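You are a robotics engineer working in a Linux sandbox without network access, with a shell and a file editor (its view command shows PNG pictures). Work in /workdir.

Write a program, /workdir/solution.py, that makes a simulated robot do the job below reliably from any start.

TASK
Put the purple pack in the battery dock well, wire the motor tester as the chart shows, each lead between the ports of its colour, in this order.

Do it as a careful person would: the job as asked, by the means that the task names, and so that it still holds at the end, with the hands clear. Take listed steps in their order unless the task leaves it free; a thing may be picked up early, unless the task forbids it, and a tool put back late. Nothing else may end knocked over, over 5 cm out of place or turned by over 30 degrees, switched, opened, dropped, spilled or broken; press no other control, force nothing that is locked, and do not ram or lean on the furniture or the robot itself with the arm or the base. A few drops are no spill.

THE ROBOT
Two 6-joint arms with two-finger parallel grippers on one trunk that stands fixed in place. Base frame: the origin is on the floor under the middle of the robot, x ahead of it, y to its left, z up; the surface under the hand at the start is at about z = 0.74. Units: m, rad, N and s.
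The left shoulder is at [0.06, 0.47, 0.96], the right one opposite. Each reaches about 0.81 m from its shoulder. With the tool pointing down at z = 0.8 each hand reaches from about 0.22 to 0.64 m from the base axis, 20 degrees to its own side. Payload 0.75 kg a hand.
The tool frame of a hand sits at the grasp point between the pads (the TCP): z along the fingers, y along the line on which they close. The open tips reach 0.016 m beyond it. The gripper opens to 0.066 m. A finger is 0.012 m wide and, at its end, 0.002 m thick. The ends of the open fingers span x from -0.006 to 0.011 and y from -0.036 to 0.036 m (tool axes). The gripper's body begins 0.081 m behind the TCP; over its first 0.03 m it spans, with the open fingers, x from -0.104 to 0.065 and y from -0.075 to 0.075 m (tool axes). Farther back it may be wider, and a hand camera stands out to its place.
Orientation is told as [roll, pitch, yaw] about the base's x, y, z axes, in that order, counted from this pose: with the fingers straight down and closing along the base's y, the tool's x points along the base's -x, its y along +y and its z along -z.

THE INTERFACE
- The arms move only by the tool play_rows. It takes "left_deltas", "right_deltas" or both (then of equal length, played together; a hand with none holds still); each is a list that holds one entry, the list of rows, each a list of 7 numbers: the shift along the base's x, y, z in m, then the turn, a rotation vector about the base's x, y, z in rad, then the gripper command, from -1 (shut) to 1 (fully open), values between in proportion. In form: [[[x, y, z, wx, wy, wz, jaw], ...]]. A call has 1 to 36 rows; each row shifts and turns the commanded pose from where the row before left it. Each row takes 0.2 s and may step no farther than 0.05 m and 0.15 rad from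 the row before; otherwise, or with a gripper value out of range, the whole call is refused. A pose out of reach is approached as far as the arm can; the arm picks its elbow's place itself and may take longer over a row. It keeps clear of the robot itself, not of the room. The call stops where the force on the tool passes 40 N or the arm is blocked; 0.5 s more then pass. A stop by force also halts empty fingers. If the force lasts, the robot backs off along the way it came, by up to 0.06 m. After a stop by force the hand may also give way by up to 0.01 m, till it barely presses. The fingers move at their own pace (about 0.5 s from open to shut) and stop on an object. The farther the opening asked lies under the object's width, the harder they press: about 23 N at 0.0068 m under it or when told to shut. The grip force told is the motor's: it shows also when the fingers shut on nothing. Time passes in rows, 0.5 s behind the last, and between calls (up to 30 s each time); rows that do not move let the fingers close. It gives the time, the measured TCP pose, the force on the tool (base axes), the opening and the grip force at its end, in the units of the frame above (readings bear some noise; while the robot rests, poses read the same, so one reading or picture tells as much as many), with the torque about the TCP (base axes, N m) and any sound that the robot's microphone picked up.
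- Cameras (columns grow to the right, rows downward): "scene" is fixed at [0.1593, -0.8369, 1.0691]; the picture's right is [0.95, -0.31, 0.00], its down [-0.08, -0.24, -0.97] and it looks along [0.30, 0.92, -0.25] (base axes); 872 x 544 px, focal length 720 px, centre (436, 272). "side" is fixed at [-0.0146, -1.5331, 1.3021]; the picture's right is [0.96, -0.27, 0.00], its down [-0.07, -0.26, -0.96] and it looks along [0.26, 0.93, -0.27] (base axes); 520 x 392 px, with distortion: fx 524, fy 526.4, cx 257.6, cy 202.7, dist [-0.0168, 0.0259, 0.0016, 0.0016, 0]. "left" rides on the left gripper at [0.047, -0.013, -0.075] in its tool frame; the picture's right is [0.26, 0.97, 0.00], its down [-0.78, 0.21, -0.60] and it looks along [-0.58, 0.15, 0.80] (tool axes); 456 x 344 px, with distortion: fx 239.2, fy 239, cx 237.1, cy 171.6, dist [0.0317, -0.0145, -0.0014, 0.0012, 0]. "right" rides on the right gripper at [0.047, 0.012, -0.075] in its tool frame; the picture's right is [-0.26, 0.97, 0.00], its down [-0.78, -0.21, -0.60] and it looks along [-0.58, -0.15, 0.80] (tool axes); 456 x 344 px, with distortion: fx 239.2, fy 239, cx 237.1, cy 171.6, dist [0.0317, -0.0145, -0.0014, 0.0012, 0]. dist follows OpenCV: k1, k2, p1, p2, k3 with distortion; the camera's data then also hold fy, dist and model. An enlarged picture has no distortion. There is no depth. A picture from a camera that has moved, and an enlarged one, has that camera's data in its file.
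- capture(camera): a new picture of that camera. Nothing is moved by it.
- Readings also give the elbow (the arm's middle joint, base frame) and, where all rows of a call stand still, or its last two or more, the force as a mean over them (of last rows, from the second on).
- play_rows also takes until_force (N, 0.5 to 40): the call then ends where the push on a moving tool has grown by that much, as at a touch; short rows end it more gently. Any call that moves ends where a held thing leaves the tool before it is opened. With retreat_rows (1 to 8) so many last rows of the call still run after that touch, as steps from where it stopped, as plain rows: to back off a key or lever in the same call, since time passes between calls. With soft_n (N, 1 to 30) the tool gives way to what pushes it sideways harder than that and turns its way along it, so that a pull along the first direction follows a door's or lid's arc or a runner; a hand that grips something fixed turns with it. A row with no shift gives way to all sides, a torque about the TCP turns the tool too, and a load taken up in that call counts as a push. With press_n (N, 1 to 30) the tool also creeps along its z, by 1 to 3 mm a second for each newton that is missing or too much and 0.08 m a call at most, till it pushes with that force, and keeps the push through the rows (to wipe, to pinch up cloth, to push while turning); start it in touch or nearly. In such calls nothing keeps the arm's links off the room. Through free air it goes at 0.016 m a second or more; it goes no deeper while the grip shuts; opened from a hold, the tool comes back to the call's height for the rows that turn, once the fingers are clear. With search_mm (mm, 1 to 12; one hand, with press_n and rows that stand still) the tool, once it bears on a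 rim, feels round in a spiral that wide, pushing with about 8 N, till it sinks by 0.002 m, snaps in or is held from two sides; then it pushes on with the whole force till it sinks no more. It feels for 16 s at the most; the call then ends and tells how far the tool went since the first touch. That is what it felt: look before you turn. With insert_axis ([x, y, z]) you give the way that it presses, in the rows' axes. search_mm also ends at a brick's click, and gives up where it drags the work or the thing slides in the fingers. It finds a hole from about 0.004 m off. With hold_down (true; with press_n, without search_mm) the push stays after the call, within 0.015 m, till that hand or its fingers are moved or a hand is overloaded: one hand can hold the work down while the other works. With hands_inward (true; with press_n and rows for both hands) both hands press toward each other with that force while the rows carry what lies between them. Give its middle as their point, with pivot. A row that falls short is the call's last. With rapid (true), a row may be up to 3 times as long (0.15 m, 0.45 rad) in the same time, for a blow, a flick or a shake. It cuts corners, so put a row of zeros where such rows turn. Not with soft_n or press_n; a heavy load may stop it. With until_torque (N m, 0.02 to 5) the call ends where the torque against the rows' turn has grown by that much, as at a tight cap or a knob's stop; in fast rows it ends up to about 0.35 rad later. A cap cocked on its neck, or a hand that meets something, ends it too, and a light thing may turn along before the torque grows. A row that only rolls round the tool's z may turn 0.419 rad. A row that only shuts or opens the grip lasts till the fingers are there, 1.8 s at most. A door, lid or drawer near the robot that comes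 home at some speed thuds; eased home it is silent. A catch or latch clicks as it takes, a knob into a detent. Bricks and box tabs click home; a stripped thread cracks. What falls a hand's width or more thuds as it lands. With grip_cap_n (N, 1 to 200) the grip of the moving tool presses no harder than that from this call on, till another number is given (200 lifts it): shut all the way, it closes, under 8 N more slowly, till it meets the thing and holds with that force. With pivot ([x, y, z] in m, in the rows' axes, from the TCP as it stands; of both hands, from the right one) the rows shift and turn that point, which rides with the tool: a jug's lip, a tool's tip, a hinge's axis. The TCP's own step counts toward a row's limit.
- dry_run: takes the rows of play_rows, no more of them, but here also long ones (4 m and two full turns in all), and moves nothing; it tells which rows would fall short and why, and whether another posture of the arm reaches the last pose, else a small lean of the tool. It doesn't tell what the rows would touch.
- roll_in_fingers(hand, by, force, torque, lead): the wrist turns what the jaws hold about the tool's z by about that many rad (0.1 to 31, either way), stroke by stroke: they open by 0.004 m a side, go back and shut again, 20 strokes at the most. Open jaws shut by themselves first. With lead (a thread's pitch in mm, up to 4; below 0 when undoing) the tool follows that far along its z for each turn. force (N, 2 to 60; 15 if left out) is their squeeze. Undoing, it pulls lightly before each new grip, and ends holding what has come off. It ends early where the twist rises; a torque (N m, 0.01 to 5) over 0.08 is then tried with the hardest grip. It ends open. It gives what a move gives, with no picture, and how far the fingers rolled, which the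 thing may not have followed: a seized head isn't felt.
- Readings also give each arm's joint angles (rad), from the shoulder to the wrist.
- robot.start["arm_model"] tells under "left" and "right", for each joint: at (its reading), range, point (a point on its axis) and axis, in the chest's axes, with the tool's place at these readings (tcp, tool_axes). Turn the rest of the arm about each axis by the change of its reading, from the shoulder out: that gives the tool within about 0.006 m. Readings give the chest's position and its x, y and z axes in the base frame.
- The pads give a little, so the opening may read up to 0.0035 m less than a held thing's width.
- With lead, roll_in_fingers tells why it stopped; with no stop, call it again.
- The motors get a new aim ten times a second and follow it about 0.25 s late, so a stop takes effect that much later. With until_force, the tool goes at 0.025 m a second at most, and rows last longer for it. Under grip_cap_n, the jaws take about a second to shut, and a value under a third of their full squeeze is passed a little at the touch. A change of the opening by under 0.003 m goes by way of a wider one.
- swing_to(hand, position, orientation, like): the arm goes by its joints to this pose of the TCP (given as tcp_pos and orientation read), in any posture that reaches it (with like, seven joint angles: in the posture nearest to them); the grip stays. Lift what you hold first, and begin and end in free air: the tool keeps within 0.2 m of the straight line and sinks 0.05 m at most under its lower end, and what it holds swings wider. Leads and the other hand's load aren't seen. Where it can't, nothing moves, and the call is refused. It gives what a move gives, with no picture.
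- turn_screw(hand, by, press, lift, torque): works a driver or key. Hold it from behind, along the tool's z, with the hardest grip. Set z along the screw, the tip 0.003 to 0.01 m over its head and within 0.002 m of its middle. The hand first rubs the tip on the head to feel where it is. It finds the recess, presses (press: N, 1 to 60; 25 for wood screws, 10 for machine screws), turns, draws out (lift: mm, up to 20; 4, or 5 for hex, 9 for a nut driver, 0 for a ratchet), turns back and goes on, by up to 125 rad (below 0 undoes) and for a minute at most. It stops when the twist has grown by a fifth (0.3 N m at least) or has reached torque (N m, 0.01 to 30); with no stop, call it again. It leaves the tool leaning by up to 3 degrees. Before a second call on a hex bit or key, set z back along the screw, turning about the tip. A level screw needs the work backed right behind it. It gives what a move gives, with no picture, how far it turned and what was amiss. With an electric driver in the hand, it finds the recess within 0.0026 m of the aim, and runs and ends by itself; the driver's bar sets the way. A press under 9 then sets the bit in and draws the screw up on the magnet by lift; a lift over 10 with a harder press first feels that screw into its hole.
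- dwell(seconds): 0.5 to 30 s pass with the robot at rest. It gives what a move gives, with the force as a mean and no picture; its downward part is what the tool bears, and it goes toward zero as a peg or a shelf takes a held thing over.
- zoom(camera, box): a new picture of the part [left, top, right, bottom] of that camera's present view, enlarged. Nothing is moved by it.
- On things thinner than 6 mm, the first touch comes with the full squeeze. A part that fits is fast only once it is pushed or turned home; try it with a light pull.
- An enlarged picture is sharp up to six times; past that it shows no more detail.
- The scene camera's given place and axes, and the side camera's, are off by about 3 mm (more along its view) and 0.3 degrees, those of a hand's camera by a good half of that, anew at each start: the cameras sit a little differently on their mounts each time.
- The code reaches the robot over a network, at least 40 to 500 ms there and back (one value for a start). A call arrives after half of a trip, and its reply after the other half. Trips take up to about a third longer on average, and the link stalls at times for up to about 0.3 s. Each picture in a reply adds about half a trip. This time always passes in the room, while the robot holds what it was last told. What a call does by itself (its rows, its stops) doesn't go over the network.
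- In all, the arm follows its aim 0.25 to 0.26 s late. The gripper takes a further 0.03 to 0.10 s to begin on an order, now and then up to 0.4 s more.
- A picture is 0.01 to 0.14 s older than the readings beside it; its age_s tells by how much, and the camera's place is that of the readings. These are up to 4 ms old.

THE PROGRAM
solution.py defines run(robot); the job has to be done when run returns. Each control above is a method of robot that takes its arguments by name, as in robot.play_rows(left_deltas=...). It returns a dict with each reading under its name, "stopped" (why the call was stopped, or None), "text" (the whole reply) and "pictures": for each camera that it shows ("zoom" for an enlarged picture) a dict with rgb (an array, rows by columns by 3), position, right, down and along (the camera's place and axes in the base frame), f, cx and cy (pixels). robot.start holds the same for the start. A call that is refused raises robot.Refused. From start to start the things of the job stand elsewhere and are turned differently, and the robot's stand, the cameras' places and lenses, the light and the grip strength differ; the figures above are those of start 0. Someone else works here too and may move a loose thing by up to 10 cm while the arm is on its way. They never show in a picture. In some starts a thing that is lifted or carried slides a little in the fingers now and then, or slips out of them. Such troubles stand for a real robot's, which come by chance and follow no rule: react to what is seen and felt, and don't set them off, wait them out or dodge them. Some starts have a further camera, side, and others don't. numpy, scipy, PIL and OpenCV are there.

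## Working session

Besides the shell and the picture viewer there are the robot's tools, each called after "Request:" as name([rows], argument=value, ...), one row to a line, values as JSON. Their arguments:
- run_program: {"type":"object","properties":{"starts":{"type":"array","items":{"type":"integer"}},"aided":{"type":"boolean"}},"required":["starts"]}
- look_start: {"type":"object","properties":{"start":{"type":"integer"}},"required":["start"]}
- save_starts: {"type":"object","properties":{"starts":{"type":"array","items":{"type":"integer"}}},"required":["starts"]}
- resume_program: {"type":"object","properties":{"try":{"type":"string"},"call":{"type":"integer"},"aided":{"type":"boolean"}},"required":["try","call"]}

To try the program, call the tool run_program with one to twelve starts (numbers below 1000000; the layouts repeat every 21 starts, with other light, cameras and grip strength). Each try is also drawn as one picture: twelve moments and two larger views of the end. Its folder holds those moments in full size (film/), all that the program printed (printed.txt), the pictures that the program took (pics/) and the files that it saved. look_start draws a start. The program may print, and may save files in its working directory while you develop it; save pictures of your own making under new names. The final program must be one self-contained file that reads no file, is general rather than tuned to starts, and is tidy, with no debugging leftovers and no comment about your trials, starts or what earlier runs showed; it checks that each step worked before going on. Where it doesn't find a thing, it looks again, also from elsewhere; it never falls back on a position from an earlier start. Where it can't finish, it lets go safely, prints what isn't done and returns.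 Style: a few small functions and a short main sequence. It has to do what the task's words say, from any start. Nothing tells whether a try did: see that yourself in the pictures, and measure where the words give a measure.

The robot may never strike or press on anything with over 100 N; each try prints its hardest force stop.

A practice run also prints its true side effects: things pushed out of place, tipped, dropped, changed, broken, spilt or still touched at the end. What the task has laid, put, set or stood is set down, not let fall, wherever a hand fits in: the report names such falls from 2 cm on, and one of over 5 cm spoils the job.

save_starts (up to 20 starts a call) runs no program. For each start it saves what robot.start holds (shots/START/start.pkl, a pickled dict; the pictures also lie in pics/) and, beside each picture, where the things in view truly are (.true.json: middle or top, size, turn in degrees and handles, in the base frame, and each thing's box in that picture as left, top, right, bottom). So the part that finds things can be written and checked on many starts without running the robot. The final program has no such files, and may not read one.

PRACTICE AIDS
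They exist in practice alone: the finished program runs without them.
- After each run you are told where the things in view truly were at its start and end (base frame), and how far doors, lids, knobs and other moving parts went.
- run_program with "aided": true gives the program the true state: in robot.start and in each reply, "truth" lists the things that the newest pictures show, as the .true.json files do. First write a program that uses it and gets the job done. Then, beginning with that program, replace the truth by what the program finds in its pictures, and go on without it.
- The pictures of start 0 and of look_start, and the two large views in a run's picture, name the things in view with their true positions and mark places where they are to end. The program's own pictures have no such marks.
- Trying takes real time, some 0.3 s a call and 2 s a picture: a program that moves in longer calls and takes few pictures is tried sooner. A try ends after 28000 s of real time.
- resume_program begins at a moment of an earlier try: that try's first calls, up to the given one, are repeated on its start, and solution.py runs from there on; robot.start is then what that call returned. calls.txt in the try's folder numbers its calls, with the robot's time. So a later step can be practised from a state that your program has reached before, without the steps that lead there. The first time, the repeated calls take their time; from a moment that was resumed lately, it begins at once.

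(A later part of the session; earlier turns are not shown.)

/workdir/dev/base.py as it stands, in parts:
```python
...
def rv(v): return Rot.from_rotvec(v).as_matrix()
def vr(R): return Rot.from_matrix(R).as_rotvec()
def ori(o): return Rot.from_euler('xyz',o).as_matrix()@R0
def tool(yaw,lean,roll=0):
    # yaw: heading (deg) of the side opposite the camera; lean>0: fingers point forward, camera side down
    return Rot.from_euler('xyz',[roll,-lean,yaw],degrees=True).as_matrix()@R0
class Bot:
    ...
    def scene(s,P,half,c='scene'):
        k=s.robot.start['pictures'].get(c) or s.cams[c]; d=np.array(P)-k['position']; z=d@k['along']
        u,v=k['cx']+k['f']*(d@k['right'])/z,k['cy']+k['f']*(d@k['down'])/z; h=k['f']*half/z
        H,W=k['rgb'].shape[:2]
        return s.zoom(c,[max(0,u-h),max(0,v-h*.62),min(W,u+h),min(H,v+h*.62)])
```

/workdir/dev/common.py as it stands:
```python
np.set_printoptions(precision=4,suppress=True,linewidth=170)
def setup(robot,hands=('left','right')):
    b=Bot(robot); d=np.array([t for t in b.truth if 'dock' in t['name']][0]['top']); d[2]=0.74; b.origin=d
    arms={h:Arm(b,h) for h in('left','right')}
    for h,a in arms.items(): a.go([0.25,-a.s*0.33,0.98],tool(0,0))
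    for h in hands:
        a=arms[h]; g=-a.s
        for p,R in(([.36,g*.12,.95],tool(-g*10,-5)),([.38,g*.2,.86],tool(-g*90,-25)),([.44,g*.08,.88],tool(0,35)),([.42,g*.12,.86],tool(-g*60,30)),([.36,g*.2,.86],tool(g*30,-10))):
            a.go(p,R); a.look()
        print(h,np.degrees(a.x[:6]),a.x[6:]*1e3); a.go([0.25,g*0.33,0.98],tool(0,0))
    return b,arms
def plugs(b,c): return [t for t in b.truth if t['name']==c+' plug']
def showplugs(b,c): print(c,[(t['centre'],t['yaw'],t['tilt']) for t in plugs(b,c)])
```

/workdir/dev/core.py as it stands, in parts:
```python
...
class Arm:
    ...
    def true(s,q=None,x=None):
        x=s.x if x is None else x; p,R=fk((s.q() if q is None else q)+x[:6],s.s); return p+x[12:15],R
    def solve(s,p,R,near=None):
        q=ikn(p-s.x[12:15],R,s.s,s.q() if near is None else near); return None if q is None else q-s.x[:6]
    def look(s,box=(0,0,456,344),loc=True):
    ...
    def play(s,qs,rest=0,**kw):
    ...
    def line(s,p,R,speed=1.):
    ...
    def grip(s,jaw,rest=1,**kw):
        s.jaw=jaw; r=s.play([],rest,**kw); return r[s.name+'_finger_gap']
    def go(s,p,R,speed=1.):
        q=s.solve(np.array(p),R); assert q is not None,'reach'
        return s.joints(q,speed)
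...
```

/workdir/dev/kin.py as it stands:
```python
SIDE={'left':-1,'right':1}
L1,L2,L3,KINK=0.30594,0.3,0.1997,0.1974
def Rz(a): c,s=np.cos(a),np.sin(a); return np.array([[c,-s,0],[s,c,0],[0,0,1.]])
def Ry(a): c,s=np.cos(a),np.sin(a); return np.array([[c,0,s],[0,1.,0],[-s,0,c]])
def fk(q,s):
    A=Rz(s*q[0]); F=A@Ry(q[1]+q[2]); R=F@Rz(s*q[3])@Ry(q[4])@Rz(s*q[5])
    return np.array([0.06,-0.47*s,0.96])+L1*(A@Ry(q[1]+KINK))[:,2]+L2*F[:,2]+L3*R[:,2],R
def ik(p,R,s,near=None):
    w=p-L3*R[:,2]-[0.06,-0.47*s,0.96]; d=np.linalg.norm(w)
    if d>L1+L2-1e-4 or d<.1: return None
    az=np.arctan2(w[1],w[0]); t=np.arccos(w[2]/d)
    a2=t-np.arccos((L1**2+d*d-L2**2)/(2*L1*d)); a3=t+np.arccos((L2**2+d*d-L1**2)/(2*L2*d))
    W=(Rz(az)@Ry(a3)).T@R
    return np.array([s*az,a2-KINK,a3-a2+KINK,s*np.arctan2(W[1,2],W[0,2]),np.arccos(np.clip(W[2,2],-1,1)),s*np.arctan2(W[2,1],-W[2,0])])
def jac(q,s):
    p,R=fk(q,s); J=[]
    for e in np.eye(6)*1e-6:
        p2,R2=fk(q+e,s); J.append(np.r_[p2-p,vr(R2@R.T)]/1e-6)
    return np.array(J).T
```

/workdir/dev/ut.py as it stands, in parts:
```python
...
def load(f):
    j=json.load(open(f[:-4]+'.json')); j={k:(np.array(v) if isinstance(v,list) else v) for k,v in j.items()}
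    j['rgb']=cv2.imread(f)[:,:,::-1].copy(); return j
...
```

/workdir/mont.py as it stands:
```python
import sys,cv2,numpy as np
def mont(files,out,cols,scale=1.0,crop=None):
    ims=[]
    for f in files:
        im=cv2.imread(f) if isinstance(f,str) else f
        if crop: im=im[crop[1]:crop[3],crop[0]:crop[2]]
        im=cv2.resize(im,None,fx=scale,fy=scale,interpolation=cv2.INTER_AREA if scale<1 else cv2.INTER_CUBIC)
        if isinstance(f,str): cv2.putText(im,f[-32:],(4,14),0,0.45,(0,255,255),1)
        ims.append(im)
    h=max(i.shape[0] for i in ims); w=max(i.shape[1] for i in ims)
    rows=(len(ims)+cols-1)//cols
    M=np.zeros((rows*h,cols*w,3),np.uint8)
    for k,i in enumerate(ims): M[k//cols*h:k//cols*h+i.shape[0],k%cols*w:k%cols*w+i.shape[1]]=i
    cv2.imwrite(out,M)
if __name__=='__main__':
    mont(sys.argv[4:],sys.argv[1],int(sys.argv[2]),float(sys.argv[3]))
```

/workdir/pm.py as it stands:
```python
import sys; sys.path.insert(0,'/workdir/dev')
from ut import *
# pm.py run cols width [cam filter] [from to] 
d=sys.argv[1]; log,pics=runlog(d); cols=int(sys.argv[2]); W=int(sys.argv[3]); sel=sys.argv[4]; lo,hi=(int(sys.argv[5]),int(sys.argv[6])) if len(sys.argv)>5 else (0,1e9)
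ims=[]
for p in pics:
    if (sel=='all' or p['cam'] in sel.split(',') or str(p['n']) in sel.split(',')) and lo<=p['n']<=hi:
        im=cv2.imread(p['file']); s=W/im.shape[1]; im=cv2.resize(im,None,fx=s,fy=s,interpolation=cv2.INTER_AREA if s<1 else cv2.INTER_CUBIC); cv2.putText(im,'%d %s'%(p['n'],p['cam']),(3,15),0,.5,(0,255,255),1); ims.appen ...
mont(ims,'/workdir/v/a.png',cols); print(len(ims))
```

View /workdir/v/a.png

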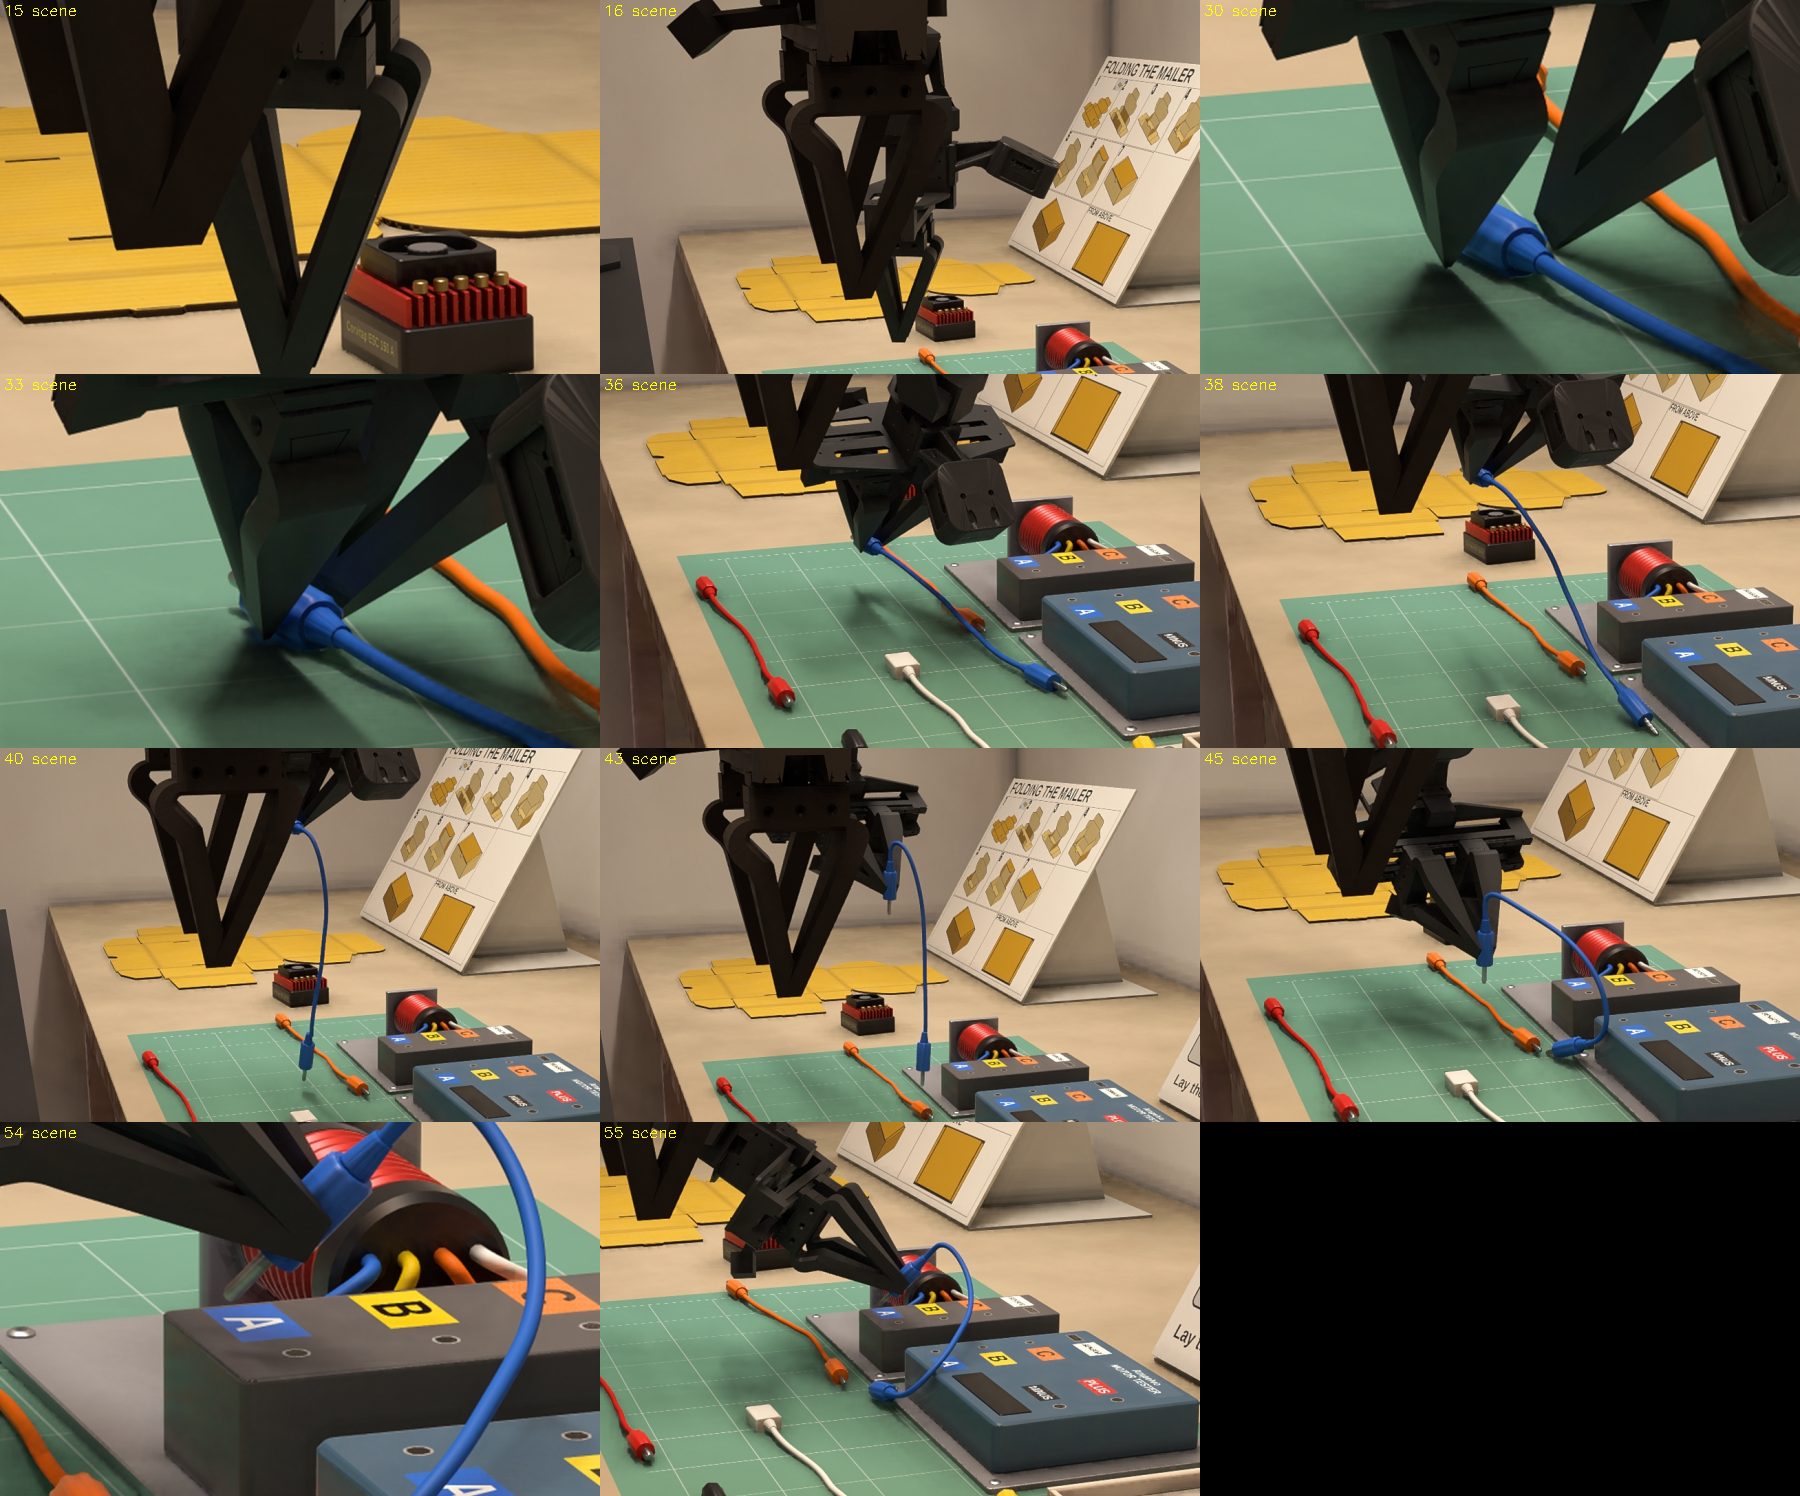

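```bash
cd /workdir; sed -i 's/a.go(\[0.25,-a.s\*0.33,0.98\],tool(0,0))/a.go([0.3,-a.s*0.33,1.12],tool(0,0))/; s/; a.go(\[0.25,g\*0.33,0.98\],tool(0,0))/; len(hands)>1 and a.go([0.3,g*0.33,1.12],tool(0,0))/' dev/common.py
cat >> dev/common.py <<'E'
PAD=np.array([.003,0,.0104])
TOTAL=dict(blue=.047,yellow=.047,orange=.047,white=.042,red=.042,black=.042)
def axis(t):
    y,k=np.radians([t['yaw'],t['tilt']]); return np.array([-np.sin(y)*np.sin(k),np.cos(y)*np.sin(k),-np.cos(k)])
def held(b,a,c):
    p,R=a.true(); t=min(plugs(b,c),key=lambda t:np.linalg.norm(t['centre']-p)); d=axis(t); tip=np.array(t['centre'])+d*TOTAL[c]/2
    return R.T@(tip-p),R.T@d,tip,t
def state(b,a,c,tag=''):
    tip,d,w,t=held(b,a,c); p,R=a.true()
    print(b.n,tag,'pad',((p+R@PAD-b.origin)*1e3).round(1),'tip',((w-b.origin)*1e3).round(1),'yaw',t['yaw'],'tilt',t['tilt'],'phi %.0f'%np.degrees(np.arctan2(d[0],d[2])),'in',(tip*1e3).round(1),'F',b.r[a.name+'_contact_force'],'gap',b.r[a.name+'_finger_gap'],b.r['stopped'] or '')
def grab(b,a,c,t,lean,back=.014):
    d=axis(t); front=np.array(t['centre'])+d*(TOTAL[c]/2-(TOTAL[c]-.033)); g=front-back*d; g[2]=.7458
    R=tool(np.degrees(np.arctan2(-d[1],-d[0])),lean); p=g-R@PAD
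    a.jaw=-.15 if c=='white' else -.3; a.go(p+[0,0,.04],R); a.look(); a.line(p+[0,0,.012],R); a.line(p+[0,0,.006],R); a.look(); a.line(p,R); print('at',((a.true()[0]-p)*1e3).round(1))
    print('gap',a.grip(-1)); a.look(); a.look(PLUGBOX,False); state(b,a,c,'grabbed'); a.line(p+[0,0,.08],R); return p,R
PLUGBOX=(150,35,310,205)
E
cat > dev/e4.py <<'E'
def run(robot):
    b,arms=setup(robot,['left']); a=arms['left']; c='blue'; o=b.origin
    grab(b,a,c,plugs(b,c)[0],-10)
    R=tool(0,5); e=o+[-.063,.295,.034]
    a.go(e+[-.05,0,.04]-R@PAD,R); a.line(e+[-.011,0,.02]-R@PAD,R); a.look(); a.line(e+[-.011,0,.012]-R@PAD,R); b.scene(e,.06); state(b,a,c)
    for z in (6,3,0,-3,-6):
        a.line(e+[-.011,0,z/1e3]-R@PAD,R); b.scene(e,.06); state(b,a,c,z)
        tip,d,w,t=held(b,a,c)
        if np.arctan2(d[0],d[2])<np.radians(48): break
    a.line(e+[-.025,0,.0]-R@PAD,R); a.line(e+[-.03,0,.06]-R@PAD,R); a.look(PLUGBOX,False); tip,d,w,t=held(b,a,c)
    R=tool(-30,np.degrees(np.arctan2(d[0],d[2]))); port=o+[-.048,.282,.034]
    a.go(port+[-.04,0,.03]-R@tip,R); a.line(port+[0,0,.012]-R@tip,R); a.look(); state(b,a,c,'above'); tip,d,w,t=held(b,a,c)
    for z in (8,5,3,1.5):
        a.line(port+[0,0,z/1e3]-R@tip,R); state(b,a,c,z)
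    a.look(PLUGBOX,False); b.scene(port+[0,0,.015],.06); print('ARM',list(a.x),list(a.cmd),list(tip),b.n)
    for z in (-1,-3,-6,-9,-12,-15,-18):
        a.line(port+[0,0,z/1e3]-R@tip,R); state(b,a,c,z); print(b.r['text'].split('chest axes')[1].split('\n')[1:3] if 0 else '',end='')
        if z in(-3,-9,-18): b.scene(port+[0,0,.015],.06)
    a.look(PLUGBOX,False)
    r=a.play([],5,press_n=12,insert_axis=[0,0,-1]); state(b,a,c,'press'); b.scene(port+[0,0,.015],.06); print(r['text'][-400:])
E
cat > mk.sh <<'E'
cd /workdir; cat dev/base.py dev/kin.py dev/loc.py dev/core.py dev/common.py dev/$1.py > solution.py
E
sh mk.sh e4
```

```text
(no output)
```

Request:
run_program(starts=[0], aided=true)

```text
start 0: the program ran to its end; ended at 63 s after 62 calls; force stops 0; side effects: rig blue lead a is still touched; picture: runs/006_start0/film.png
truly, at the start (base frame, m): purple pack middle [0.51, -0.28, 0.752], turned 152.0 degrees; battery dock well top [0.542, -0.152, 0.744], turned -90.0 degrees; blue lead middle [0.432, 0.115, 0.743]; blue plug middle [0.402, 0.228, 0.746], turned 13.0 degrees; blue plug middle [0.456, 0.001, 0.746], turned -166.0 degrees; yellow lead middle [0.445, -0.235, 0.743]; yellow plug middle [0.468, -0.121, 0.746], turned -13.0 degrees; yellow plug middle [0.415, -0.348, 0.746], turned 167.0 degrees; orange lead middle [0.442, 0.239, 0.743]; orange plug middle [0.436, 0.355, 0.746], turned 1.0 degrees; orange plug middle [0.446, 0.122, 0.746], turned -175.0 degrees; white lead middle [0.388, -0.059, 0.743]; white plug middle [0.381, 0.055, 0.744], turned 2.0 degrees; white plug middle [0.389, -0.173, 0.744], turned -178.0 degrees; red lead middle [0.298, 0.144, 0.743]; red plug middle [0.288, 0.258, 0.746], turned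 3.0 degrees
truly, at the end (base frame, m): purple pack middle [0.51, -0.28, 0.752], turned 152.0 degrees; battery dock well top [0.542, -0.152, 0.744], turned -90.0 degrees; blue lead middle [0.501, 0.073, 0.813]; blue plug middle [0.497, 0.129, 0.788], turned 58.0 degrees; blue plug middle [0.447, 0.011, 0.752], turned 129.0 degrees; yellow lead middle [0.445, -0.235, 0.743]; yellow plug middle [0.468, -0.121, 0.746], turned -13.0 degrees; yellow plug middle [0.415, -0.348, 0.746], turned 167.0 degrees; orange lead middle [0.442, 0.239, 0.743]; orange plug middle [0.436, 0.356, 0.746], turned 1.0 degrees; orange plug middle [0.446, 0.123, 0.746], turned -176.0 degrees; white lead middle [0.388, -0.059, 0.743]; white plug middle [0.381, 0.055, 0.744], turned 2.0 degrees; white plug middle [0.389, -0.173, 0.744], turned -178.0 degrees; red lead middle [0.298, 0.144, 0.743]; red plug middle [0.288, 0.258, 0.746], turned 3.0 degrees
0.   66.4] tip [-47.4 280.2  37.5] yaw 60.0 tilt 1 phi 58 in [28.2 -0.7 24.7] F [-2.0, 2.5, 1.8] gap 0.0102 
47 1.5 pad [-47.1 281.1  63.2] tip [-49.4 281.2  34.5] yaw 60.0 tilt 1 phi 57 in [28.  -1.1 24.7] F [1.2, -0.1, 1.0] gap 0.0102 
ARM [np.float64(-0.010324614295136229), np.float64(-0.0049998835578205), np.float64(0.004652970656924072), np.float64(0.05479708818901483), np.float64(0.014831313034385063), np.float64(-0.0035754319371494874), np.float64(-0.00028081529978023223), np.float64(0.0006455165213989924), np.float64(-0.0010907654852941161), np.float64(-0.000982970667121174), np.float64(0.00147098954345467), np.float64(6.926200406217573e-06), np.float64(0.004631936447784487), np.float64(0.00572789892100772), np.float64(0.00023598475349681622)] [np.float64(0.7533729502840936), np.float64(0.5979935825053695), np.float64(1.9598236609872228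), np.float64(0.4108205286297023), np.float64(-0.4438829931028555), np.float64(-0.30263954043243785)] [np.float64(0.028215909286915735), np.float64(8.717865338394166e-05), np.float64(0.024697446203457606)] 49
50 -1 pad [-46.7 278.8  63.7] tip [-48.4 279.2  35.5] yaw 59.0 tilt 1 phi 58 in [27.6 -0.5 24.3] F [0.7, -1.3, 2.1] gap 0.0102 
51 -3 pad [-46.3 282.2  59.6] tip [-48.  282.   31.5] yaw 60.0 tilt 0 phi 56 in [27.2 -1.1 24.8] F [-4.1, 3.7, 3.4] gap 0.0102 
53 -6 pad [-45.3 281.2  58.4] tip [-47.7 282.4  29.5] yaw 60.0 tilt 2 phi 59 in [28.8 -0.1 23.8] F [-5.4, 6.7, 5.9] gap 0.0102 
54 -9 pad [-45.2 281.4  55.2] tip [-48.1 282.6  26.5] yaw 60.0 tilt 3 phi 60 in [28.7 -0.2 23.4] F [-4.6, 5.3, 6.5] gap 0.0102 
56 -12 pad [-45.1 280.9  53.5] tip [-48.1 281.6  25.5] yaw 59.0 tilt 3 phi 60 in [28.  -1.  23.3] F [-7.3, 9.0, 9.1] gap 0.0102 
57 -15 pad [-44.6 280.7  53. ] tip [-48.4 281.8  24.6] yaw 59.0 tilt 4 phi 61 in [29.  -1.  22.4] F [-7.5, 9.7, 14.1] gap 0.0102 
58 -18 pad [-42.9 279.7  52.1] tip [-48.8 281.7  24.7] yaw 58.0 tilt 8 phi 66 in [29.4 -1.  19.8] F [-9.0, 11.6, 18.2] gap 0.0103 
61 press pad [-42.6 279.8  52. ] tip [-48.1 282.9  24.8] yaw 58.0 tilt 9 phi 67 in [29.4  0.2 19.5] F [-5.1, 9.1, 12.8] gap 0.0103 
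e: [0.28, 0.27, 0.11]
right_wrist_torque: [-0.03, -0.02, -0.02]
right_finger_gap: 0.0662
right_grip_force: 0.0
right_joint angles: [0.527, -0.269, 0.0, 1.651, -0.003, 1.759, 0.529]
right_elbow: [0.041, -0.4808, 1.2646]
left joints allow a turn about the tool's z of: [2.793, -3.316]
chest position: [-0.0004, 0.0002, 0.96]
chest axes: [[1.0, 0.0, 0.0003], [0.0, 1.0, -0.0001], [-0.0003, 0.0001, 1.0]]
```

```bash
cd /workdir; head -32 runs/006_start0/printed.txt | cut -c1-200; python3 pm.py runs/006_start0 4 450 all 20 70
```

```text
  loc 4 left 424/960 [  3.    6.6   5.7 -25.4  49.3  17.5]
  loc 6 left 256/528 [-0.6  1.3  0.1 -1.4 -3.2 -2. ]
  loc 8 left 221/387 [-0.5 -0.3 -0.3  0.6  2.1  0.4]
  loc 10 left 290/792 [-0.4  0.1 -0.4 -1.4  3.5 -1.5]
  loc 12 left 215/462 [-0.4 -0.1 -0.3 -0.5  0.1 -0.3]
left [-0.6102 -0.2231  0.1839  3.1652  0.846  -0.2573] [-0.1602  0.6328 -0.8307 -1.0204  1.0758 -0.0067  4.6743  5.7377  0.5533]
  loc 14 left 100/372 [ 0.1  0.1  0.2  0.  -0.6 -0.2]
  loc 17 left 69/180 [-0.2 -0.3  0.2  0.2  0.  -0.4]
at [-0.4  0.5  1.4]
gap 0.01
  loc 20 left 51/169 [ 0.1 -0.1 -0.1  0.2 -0.7 -0.1]
21 grabbed pad [-137.8  375.5    7.3] tip [-144.3  401.9    6. ] yaw 13.0 tilt 90 phi 80 in [29.5 -0.4 16.4] F [-5.1, 3.4, 3.6] gap 0.01 
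  loc 25 left 117/339 [ 0.   0.4 -0.1 -0.2  0.1  0.5]
27  pad [-73.5 293.7  45. ] tip [-100.7  293.    35.9] yaw 90.0 tilt 75 phi 80 in [30.9 -0.8 17. ] F [-1.3, 1.4, 1.4] gap 0.01 
29 6 pad [-76.2 296.3  38.6] tip [-103.7  296.    29.9] yaw 90.0 tilt 75 phi 80 in [31.1 -0.5 16.6] F [1.3, 0.1, 1.9] gap 0.01 
31 3 pad [-75.3 295.4  36.2] tip [-102.7  295.    27.9] yaw 90.0 tilt 75 phi 80 in [31.  -0.3 16.5] F [-5.0, 4.2, 1.0] gap 0.01 
33 0 pad [-75.  295.1  36. ] tip [-101.7  294.    27.9] yaw 90.0 tilt 75 phi 80 in [30.3 -0.9 16.3] F [-2.4, 0.8, 7.9] gap 0.01 
35 -3 pad [-74.7 294.7  34.4] tip [-100.9  294.    23.6] yaw 90.0 tilt 69 phi 74 in [30.1 -0.8 18.8] F [-7.9, 2.6, 15.3] gap 0.01 
37 -6 pad [-74.  293.4  30.2] tip [-98.2 292.7  13.5] yaw 91.0 tilt 55 phi 60 in [28.6 -0.6 24.9] F [-12.4, 7.1, 12.6] gap 0.01 
41 {'left hand out of reach, approached as far as the arm can': "row 10 (row 10: the arm can't take that pose from this posture; short by 0.007 m and 0.087 rad)"}
  loc 43 left 109/319 [-0.6  0.2 -0.2 -0.1  1.4  0.1]
43 above pad [-47.6 283.4  73.4] tip [-49.4 284.2  44.5] yaw 60.0 tilt 1 phi 58 in [28.2  0.1 24.7] F [1.5, -1.4, 2.0] gap 0.0102 
44 8 pad [-46.  282.3  70.7] tip [-48.  282.   42.5] yaw 60.0 tilt 0 phi 57 in [27.4 -1.3 24.6] F [-3.0, 3.7, 2.7] gap 0.0102 
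45 5 pad [-46.5 280.4  67.8] tip [-48.  280.   39.5] yaw 59.0 tilt 0 phi 57 in [27.2 -1.2 25.1] F [-3.4, 2.6, 3.1] gap 0.0102 
46 3 pad [-45.6 280.   66.4] tip [-47.4 280.2  37.5] yaw 60.0 tilt 1 phi 58 in [28.2 -0.7 24.7] F [-2.0, 2.5, 1.8] gap 0.0102 
47 1.5 pad [-47.1 281.1  63.2] tip [-49.4 281.2  34.5] yaw 60.0 tilt 1 phi 57 in [28.  -1.1 24.7] F [1.2, -0.1, 1.0] gap 0.0102 
ARM [np.float64(-0.010324614295136229), np.float64(-0.0049998835578205), np.float64(0.004652970656924072), np.float64(0.05479708818901483), np.float64(0.014831313034385063), np.float64(-0.003575431937
50 -1 pad [-46.7 278.8  63.7] tip [-48.4 279.2  35.5] yaw 59.0 tilt 1 phi 58 in [27.6 -0.5 24.3] F [0.7, -1.3, 2.1] gap 0.0102 
51 -3 pad [-46.3 282.2  59.6] tip [-48.  282.   31.5] yaw 60.0 tilt 0 phi 56 in [27.2 -1.1 24.8] F [-4.1, 3.7, 3.4] gap 0.0102 
53 -6 pad [-45.3 281.2  58.4] tip [-47.7 282.4  29.5] yaw 60.0 tilt 2 phi 59 in [28.8 -0.1 23.8] F [-5.4, 6.7, 5.9] gap 0.0102 
54 -9 pad [-45.2 281.4  55.2] tip [-48.1 282.6  26.5] yaw 60.0 tilt 3 phi 60 in [28.7 -0.2 23.4] F [-4.6, 5.3, 6.5] gap 0.0102 
56 -12 pad [-45.1 280.9  53.5] tip [-48.1 281.6  25.5] yaw 59.0 tilt 3 phi 60 in [28.  -1.  23.3] F [-7.3, 9.0, 9.1] gap 0.0102 
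18
```

View /workdir/v/a.png

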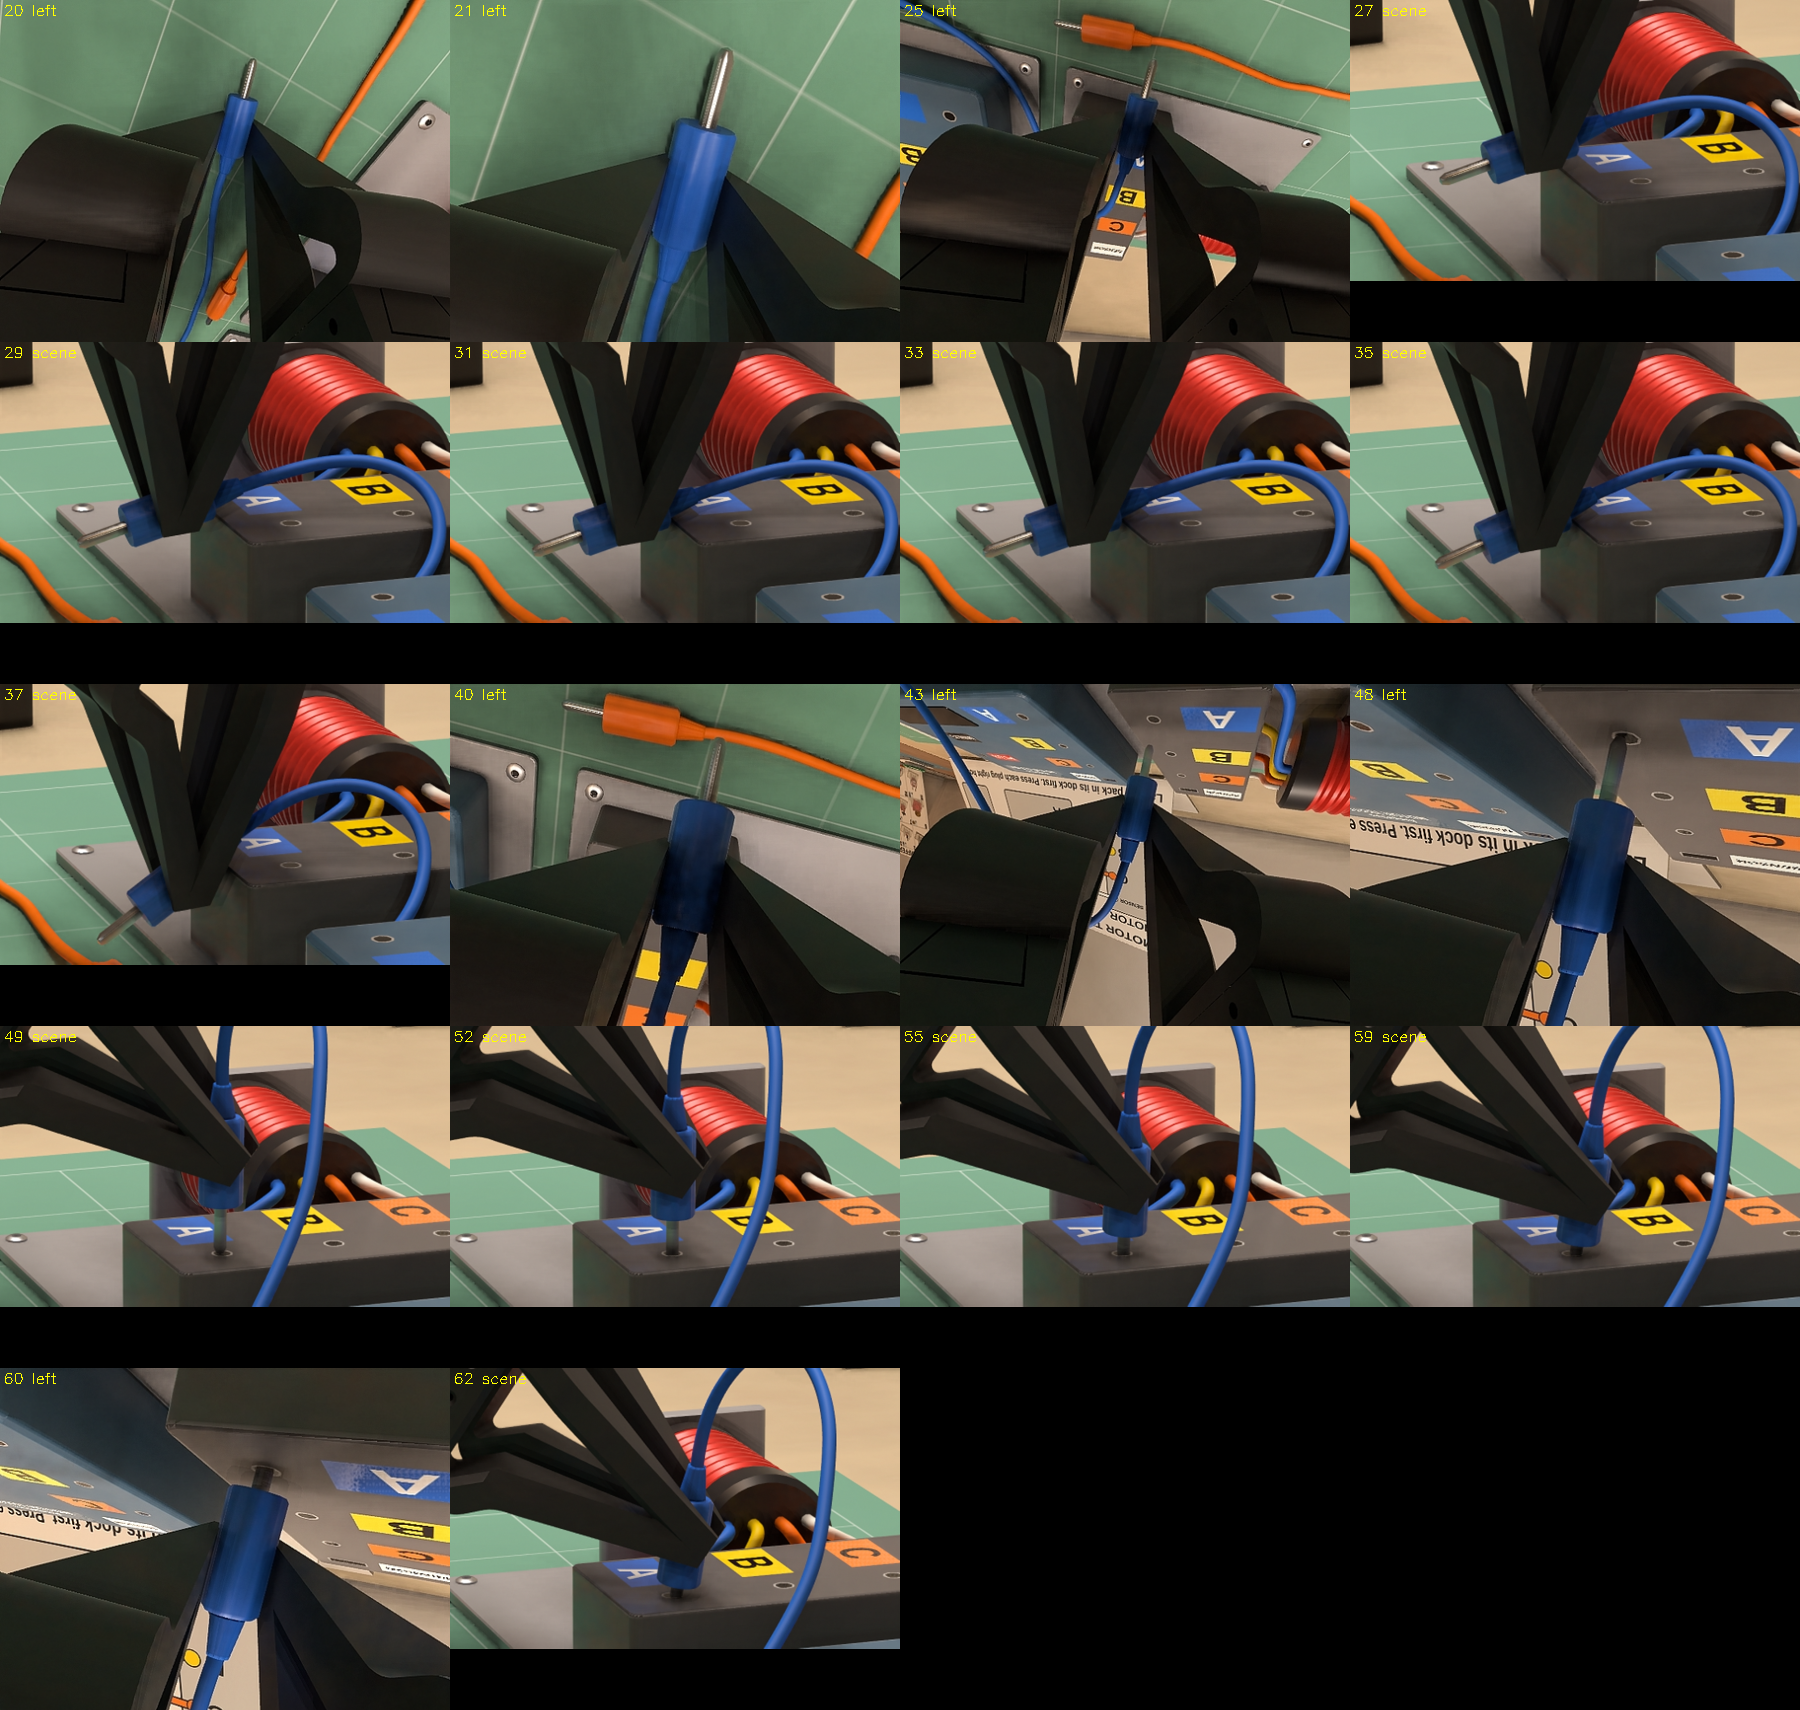

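```bash
cd /workdir; cat > dev/stiff.py <<'E'
import sys; sys.path.insert(0,'/workdir/dev')
from ut import *
exec(open('/workdir/dev/base.py').read()); exec(open('/workdir/dev/kin.py').read())
def wrap(a): return (a+np.pi)%(2*np.pi)-np.pi
def ikn(p,R,s,near):
    q=ik(p,R,s)
    if q is None: return None
    alt=q.copy(); alt[[3,5]]=wrap(q[[3,5]]+np.pi); alt[4]*=-1
    return min((q,alt),key=lambda c:np.abs(c-near).sum())
def qof(r,h):
    s=SIDE[h]; j=np.array(r[h+'_joint angles'])[[0,1,3,4,5,6]]; p,R=np.array(r[h+'_tcp_pos']),ori(r[h+'_orientation']); p0,Ra=fk(j,s); J=jac(j,s)
    W=np.array([1e4]*3+[2.5e3]*3)
    return j+np.linalg.solve((J.T*W**2)@J+np.eye(6)*1e6,(J.T*W**2)@np.r_[p-p0,vr(R@Ra.T)])
def series(d,h):
    log=pickle.load(open(d+'/log.pkl','rb')); s=SIDE[h]; p,R=np.array(log[0][h+'_tcp_pos']),ori(log[0][h+'_orientation']); out=[]; last=qof(log[0],h)
    for e in log[1:]:
        if e['call']=='swing_to' and e['kw']['hand']==h: p,R=np.array(e['kw']['position']),ori(e['kw']['orientation'])
        elif e['call']=='play_rows' and h+'_deltas' in e['kw']:
            for r in e['kw'][h+'_deltas'][0]: p=p+r[:3]; R=rv(r[3:6])@R
            if e['stopped'] or 'press_n' in e['kw']: break
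        else: continue
        q=qof(e,h); c=ikn(p,R,s,q); J=jac(q,s); tau=J.T@np.r_[e[h+'_contact_force'],e[h+'_wrist_torque']]
        if c is not None: out.append((e['n'],q,c-q,tau,q-last))
        last=q
    return out
if __name__=='__main__':
    for n,q,e,tau,dq in series(sys.argv[1],sys.argv[2]): print(n,q.round(2),(e*1e3).round(1),tau.round(2),(dq*1e3).round(0))
E
python3 dev/stiff.py runs/006_start0 left
```

```text
1 [ 0.53 -0.26  1.64 -0.    1.76  0.52] [ -1.  -18.   34.3  -6.5 -11.4   1.6] [ 0.03 -0.26 -1.13  0.03 -0.61  0.05] [-212. -517.  219.   -4.  269. -213.]
3 [0.84 0.45 1.33 0.06 1.44 0.66] [  5.   11.1 -19.2  -0.7   2.1   7.5] [-0.11  0.93  2.15 -0.18  1.26 -0.04] [ 314.  709. -308.   60. -313.  133.]
5 [ 0.86  0.58  1.48 -0.33  1.41 -0.63] [ 14.3   5.6  16.  -27.  -21.3  12.6] [ 0.08 -0.66 -0.36  0.02  0.13  0.09] [   17.   126.   146.  -394.   -31. -1284.]
7 [ 0.99  0.56  1.5  -0.73  0.83  1.39] [  8.1 -14.3  -9.7  -0.7   7.9  10.9] [ 0.63  0.84 -0.95 -0.04 -0.95 -0.01] [ 137.  -15.   28. -399. -581. 2014.]
9 [ 0.73  0.39  1.83  0.33  0.43 -0.63] [  2.6 -16.1   6.1 -36.8 -20.2  35.8] [-0.03  0.13 -1.44  0.1  -0.75  0.03] [ -261.  -171.   329.  1068.  -401. -2020.]
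11 [0.68 0.36 1.78 0.13 1.05 1.11] [-10.8  -2.8 -19.1  11.7   1.8 -10.1] [-0.23  0.93  0.82 -0.12  0.11 -0.03] [ -49.  -28.  -51. -209.  624. 1744.]
13 [ 0.71  0.6   1.63 -0.18  1.04 -0.58] [ 16.9   8.9  -6.3 -29.2 -22.   20.3] [-0.33  0.72  2.13  0.12  1.15  0.07] [   23.   239.  -149.  -301.   -10. -1686.]
15 [ 0.71  0.65  1.65 -0.18  0.97 -0.57] [ 15.7  13.2   5.2 -29.4 -18.1  37.3] [-0.15 -1.35 -1.18 -0.18 -0.26 -0.05] [  2.  47.  17.  -6. -74.   7.]
16 [ 0.71  0.67  1.65 -0.18  0.96 -0.56] [  3.7   9.5   2.  -28.7 -17.   34.3] [ 0.13 -0.04  0.26  0.03  0.17 -0.04] [ -0.  20.   2.  -1. -12.   8.]
18 [ 0.71  0.67  1.65 -0.18  0.95 -0.56] [  5.1  12.8 -13.9 -32.9 -21.4  25.8] [ 0.33 -0.26  2.19  0.33  1.54  0.08] [-3.  6. -2.  3. -8. -4.]
19 [ 0.7   0.68  1.65 -0.18  0.95 -0.57] [  5.8  11.6 -10.2 -30.7 -20.1  26.4] [ 0.08 -0.32  1.72  0.21  1.26  0.05] [-1.  1. -4. -2. -1. -1.]
22 [ 0.71  0.52  1.62 -0.17  1.13 -0.59] [  6.8 -17.2  -8.5 -22.5 -11.8  17. ] [-0.02  1.02  0.51  0.13 -0.12  0.05] [   1. -158.  -22.    8.  180.  -21.]
23 [ 0.77  0.62  1.47 -0.13  0.98  0.8 ] [  6.3  17.  -33.1   1.9  10.6  12.3] [-0.46  0.64  1.93 -0.1   1.21 -0.02] [  69.  100. -155.   44. -145. 1387.]
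24 [ 0.72  0.74  1.32 -0.12  1.01  0.75] [ -2.9  17.4 -39.    0.4  15.7  -1. ] [0.14 0.55 1.91 0.13 1.22 0.02] [ -58.  121. -150.    9.   30.  -53.]
26 [ 0.72  0.76  1.31 -0.12  0.99  0.75] [  7.4  12.5 -18.6  -4.6   7.7  -1.9] [-0.21 -0.37  0.32 -0.01  0.42  0.06] [  4.  19.  -5.  -2. -22.   0.]
28 [ 0.72  0.76  1.34 -0.13  0.97  0.75] [ -6.6  17.  -17.4  -0.9  14.4  -0.6] [-0.5  -1.14 -0.83 -0.17 -0.18  0.03] [  0.   2.  21.  -3. -20.  -1.]
30 [ 0.72  0.77  1.32 -0.12  0.98  0.75] [ -6.6  15.1 -31.9   1.5   9.4   9.2] [-0.03  0.58  1.97  0.03  1.25 -0.03] [ -2.  11. -13.   7.   5.   2.]
32 [ 0.72  0.77  1.32 -0.12  0.97  0.75] [ -6.   18.5 -15.6  -9.9  -7.7   6.9] [ 0.5  -3.57 -1.18 -0.01  0.53 -0.05] [-0.  0. -0.  1. -2.  3.]
34 [ 0.72  0.77  1.33 -0.13  0.96  0.75] [ -8.5  27.1 -19.7  -6.6 -10.4  -4.5] [ 1.43 -6.57 -1.39  0.42  1.41  0.12] [  3.   0.   6.  -9. -13.  -2.]
36 [ 0.72  0.78  1.32 -0.12  0.95  0.75] [-21.1  30.3 -33.   -5.2 -12.    8.3] [ 1.22 -3.96  1.63  0.3   2.74 -0.02] [-2. 11. -6.  8. -6. -0.]
38 [ 0.72  0.76  1.39 -0.13  0.91  0.77] [  7.  -14.  -12.3  -4.    9.6   7.5] [ 0.04  0.   -1.81 -0.01 -1.3   0.  ] [  1. -22.  64. -15. -45.  23.]
39 [ 0.75  0.63  1.37 -0.12  1.07  0.77] [  5.1 -16.3 -21.5   2.6   6.3  -4.9] [-0.26  1.35  0.87  0.01  0.11  0.06] [  25. -130.  -16.   12.  161.   -4.]
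41 [ 0.81  0.52  1.86  0.42  0.01 -0.12] [  33.8  -58.4  224.9  123.2 -491.4 -260.1] [-0.59  0.97 -0.71 -0.05 -0.31 -0.05] [   61.  -115.   490.   546. -1061.  -886.]
42 [ 0.75  0.57  1.97  0.41 -0.44 -0.29] [ -21.1   72.1  136.   -24.4 -515.  -126.8] [ 0.02 -1.31 -1.33 -0.04 -0.45  0.04] [ -52.   59.  113.  -17. -447. -171.]
44 [ 0.76  0.59  1.97  0.41 -0.44 -0.3 ] [  -7.3   71.1  118.4  -26.4 -511.1 -118.2] [-0.49 -0.81  0.8   0.13 -0.04  0.01] [  2.  12.  -8.   6.  -8. -15.]
45 [ 0.76  0.6   1.96  0.4  -0.45 -0.29] [  -5.5   70.9  117.9  -11.7 -511.8 -119.7] [ 0.12 -1.03  0.56  0.   -0.03 -0.03] [  1.   9.  -4. -18.  -3.  14.]
46 [ 0.76  0.6   1.96  0.4  -0.46 -0.28] [  -5.3   68.9  118.3   -1.1 -503.1 -124.8] [-0.36 -0.54  0.53  0.09 -0.06 -0.01] [  1.   8.  -3.  -1. -13.   8.]
47 [ 0.76  0.61  1.96  0.41 -0.45 -0.3 ] [ -21.4   69.9  138.2  -30.7 -507.5 -117.9] [-0.38 -0.75 -0.73  0.02 -0.36  0.02] [  1.   2.   1.  12.  10. -15.]
50 [ 0.76  0.61  1.96  0.36 -0.47 -0.26] [ -20.6   74.1  132.     8.8 -507.6 -141.6] [ 0.32 -1.3  -1.13 -0.12 -0.38 -0.  ] [ -2.   6.   1. -45. -17.  39.]
51 [ 0.76  0.62  1.96  0.39 -0.46 -0.28] [ -19.4   73.7  117.8   -6.5 -502.7 -133.5] [-0.18 -1.06  0.86  0.13 -0.07  0.03] [ -2.   5.  -1.  28.   5. -22.]
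53 [ 0.76  0.62  1.96  0.37 -0.48 -0.26] [  -5.3   76.8  114.2    8.7 -504.1 -138.6] [-0.92 -1.65  1.45  0.22  0.01 -0.07] [ -0.   9.  -2. -17. -15.  19.]
54 [ 0.76  0.63  1.96  0.39 -0.48 -0.26] [  -5.6   78.2  115.3   -3.5 -500.6 -136.9] [-0.62 -2.35  0.56  0.16 -0.34 -0.  ] [ 2.  9. -3. 12. -5. -1.]
56 [ 0.76  0.64  1.95  0.37 -0.48 -0.26] [  -5.2   84.3  117.1   -3.1 -506.4 -136.8] [-1.25 -2.88  1.54  0.29 -0.25 -0.09] [ -3.   5.  -2. -21.   0.   2.]
57 [ 0.76  0.64  1.95  0.37 -0.5  -0.25] [   9.5   93.6  115.1    1.  -500.8 -134.1] [-1.42 -5.61  0.08  0.21 -1.14 -0.12] [  2.   5.  -0.   1. -14.   5.]
58 [ 0.75  0.65  1.95  0.34 -0.51 -0.22] [  14.6  103.   114.6   25.5 -491.3 -155.7] [-1.74 -7.52 -0.41  0.24 -1.67 -0.16] [ -4.   8.  -4. -27. -10.  29.]
```

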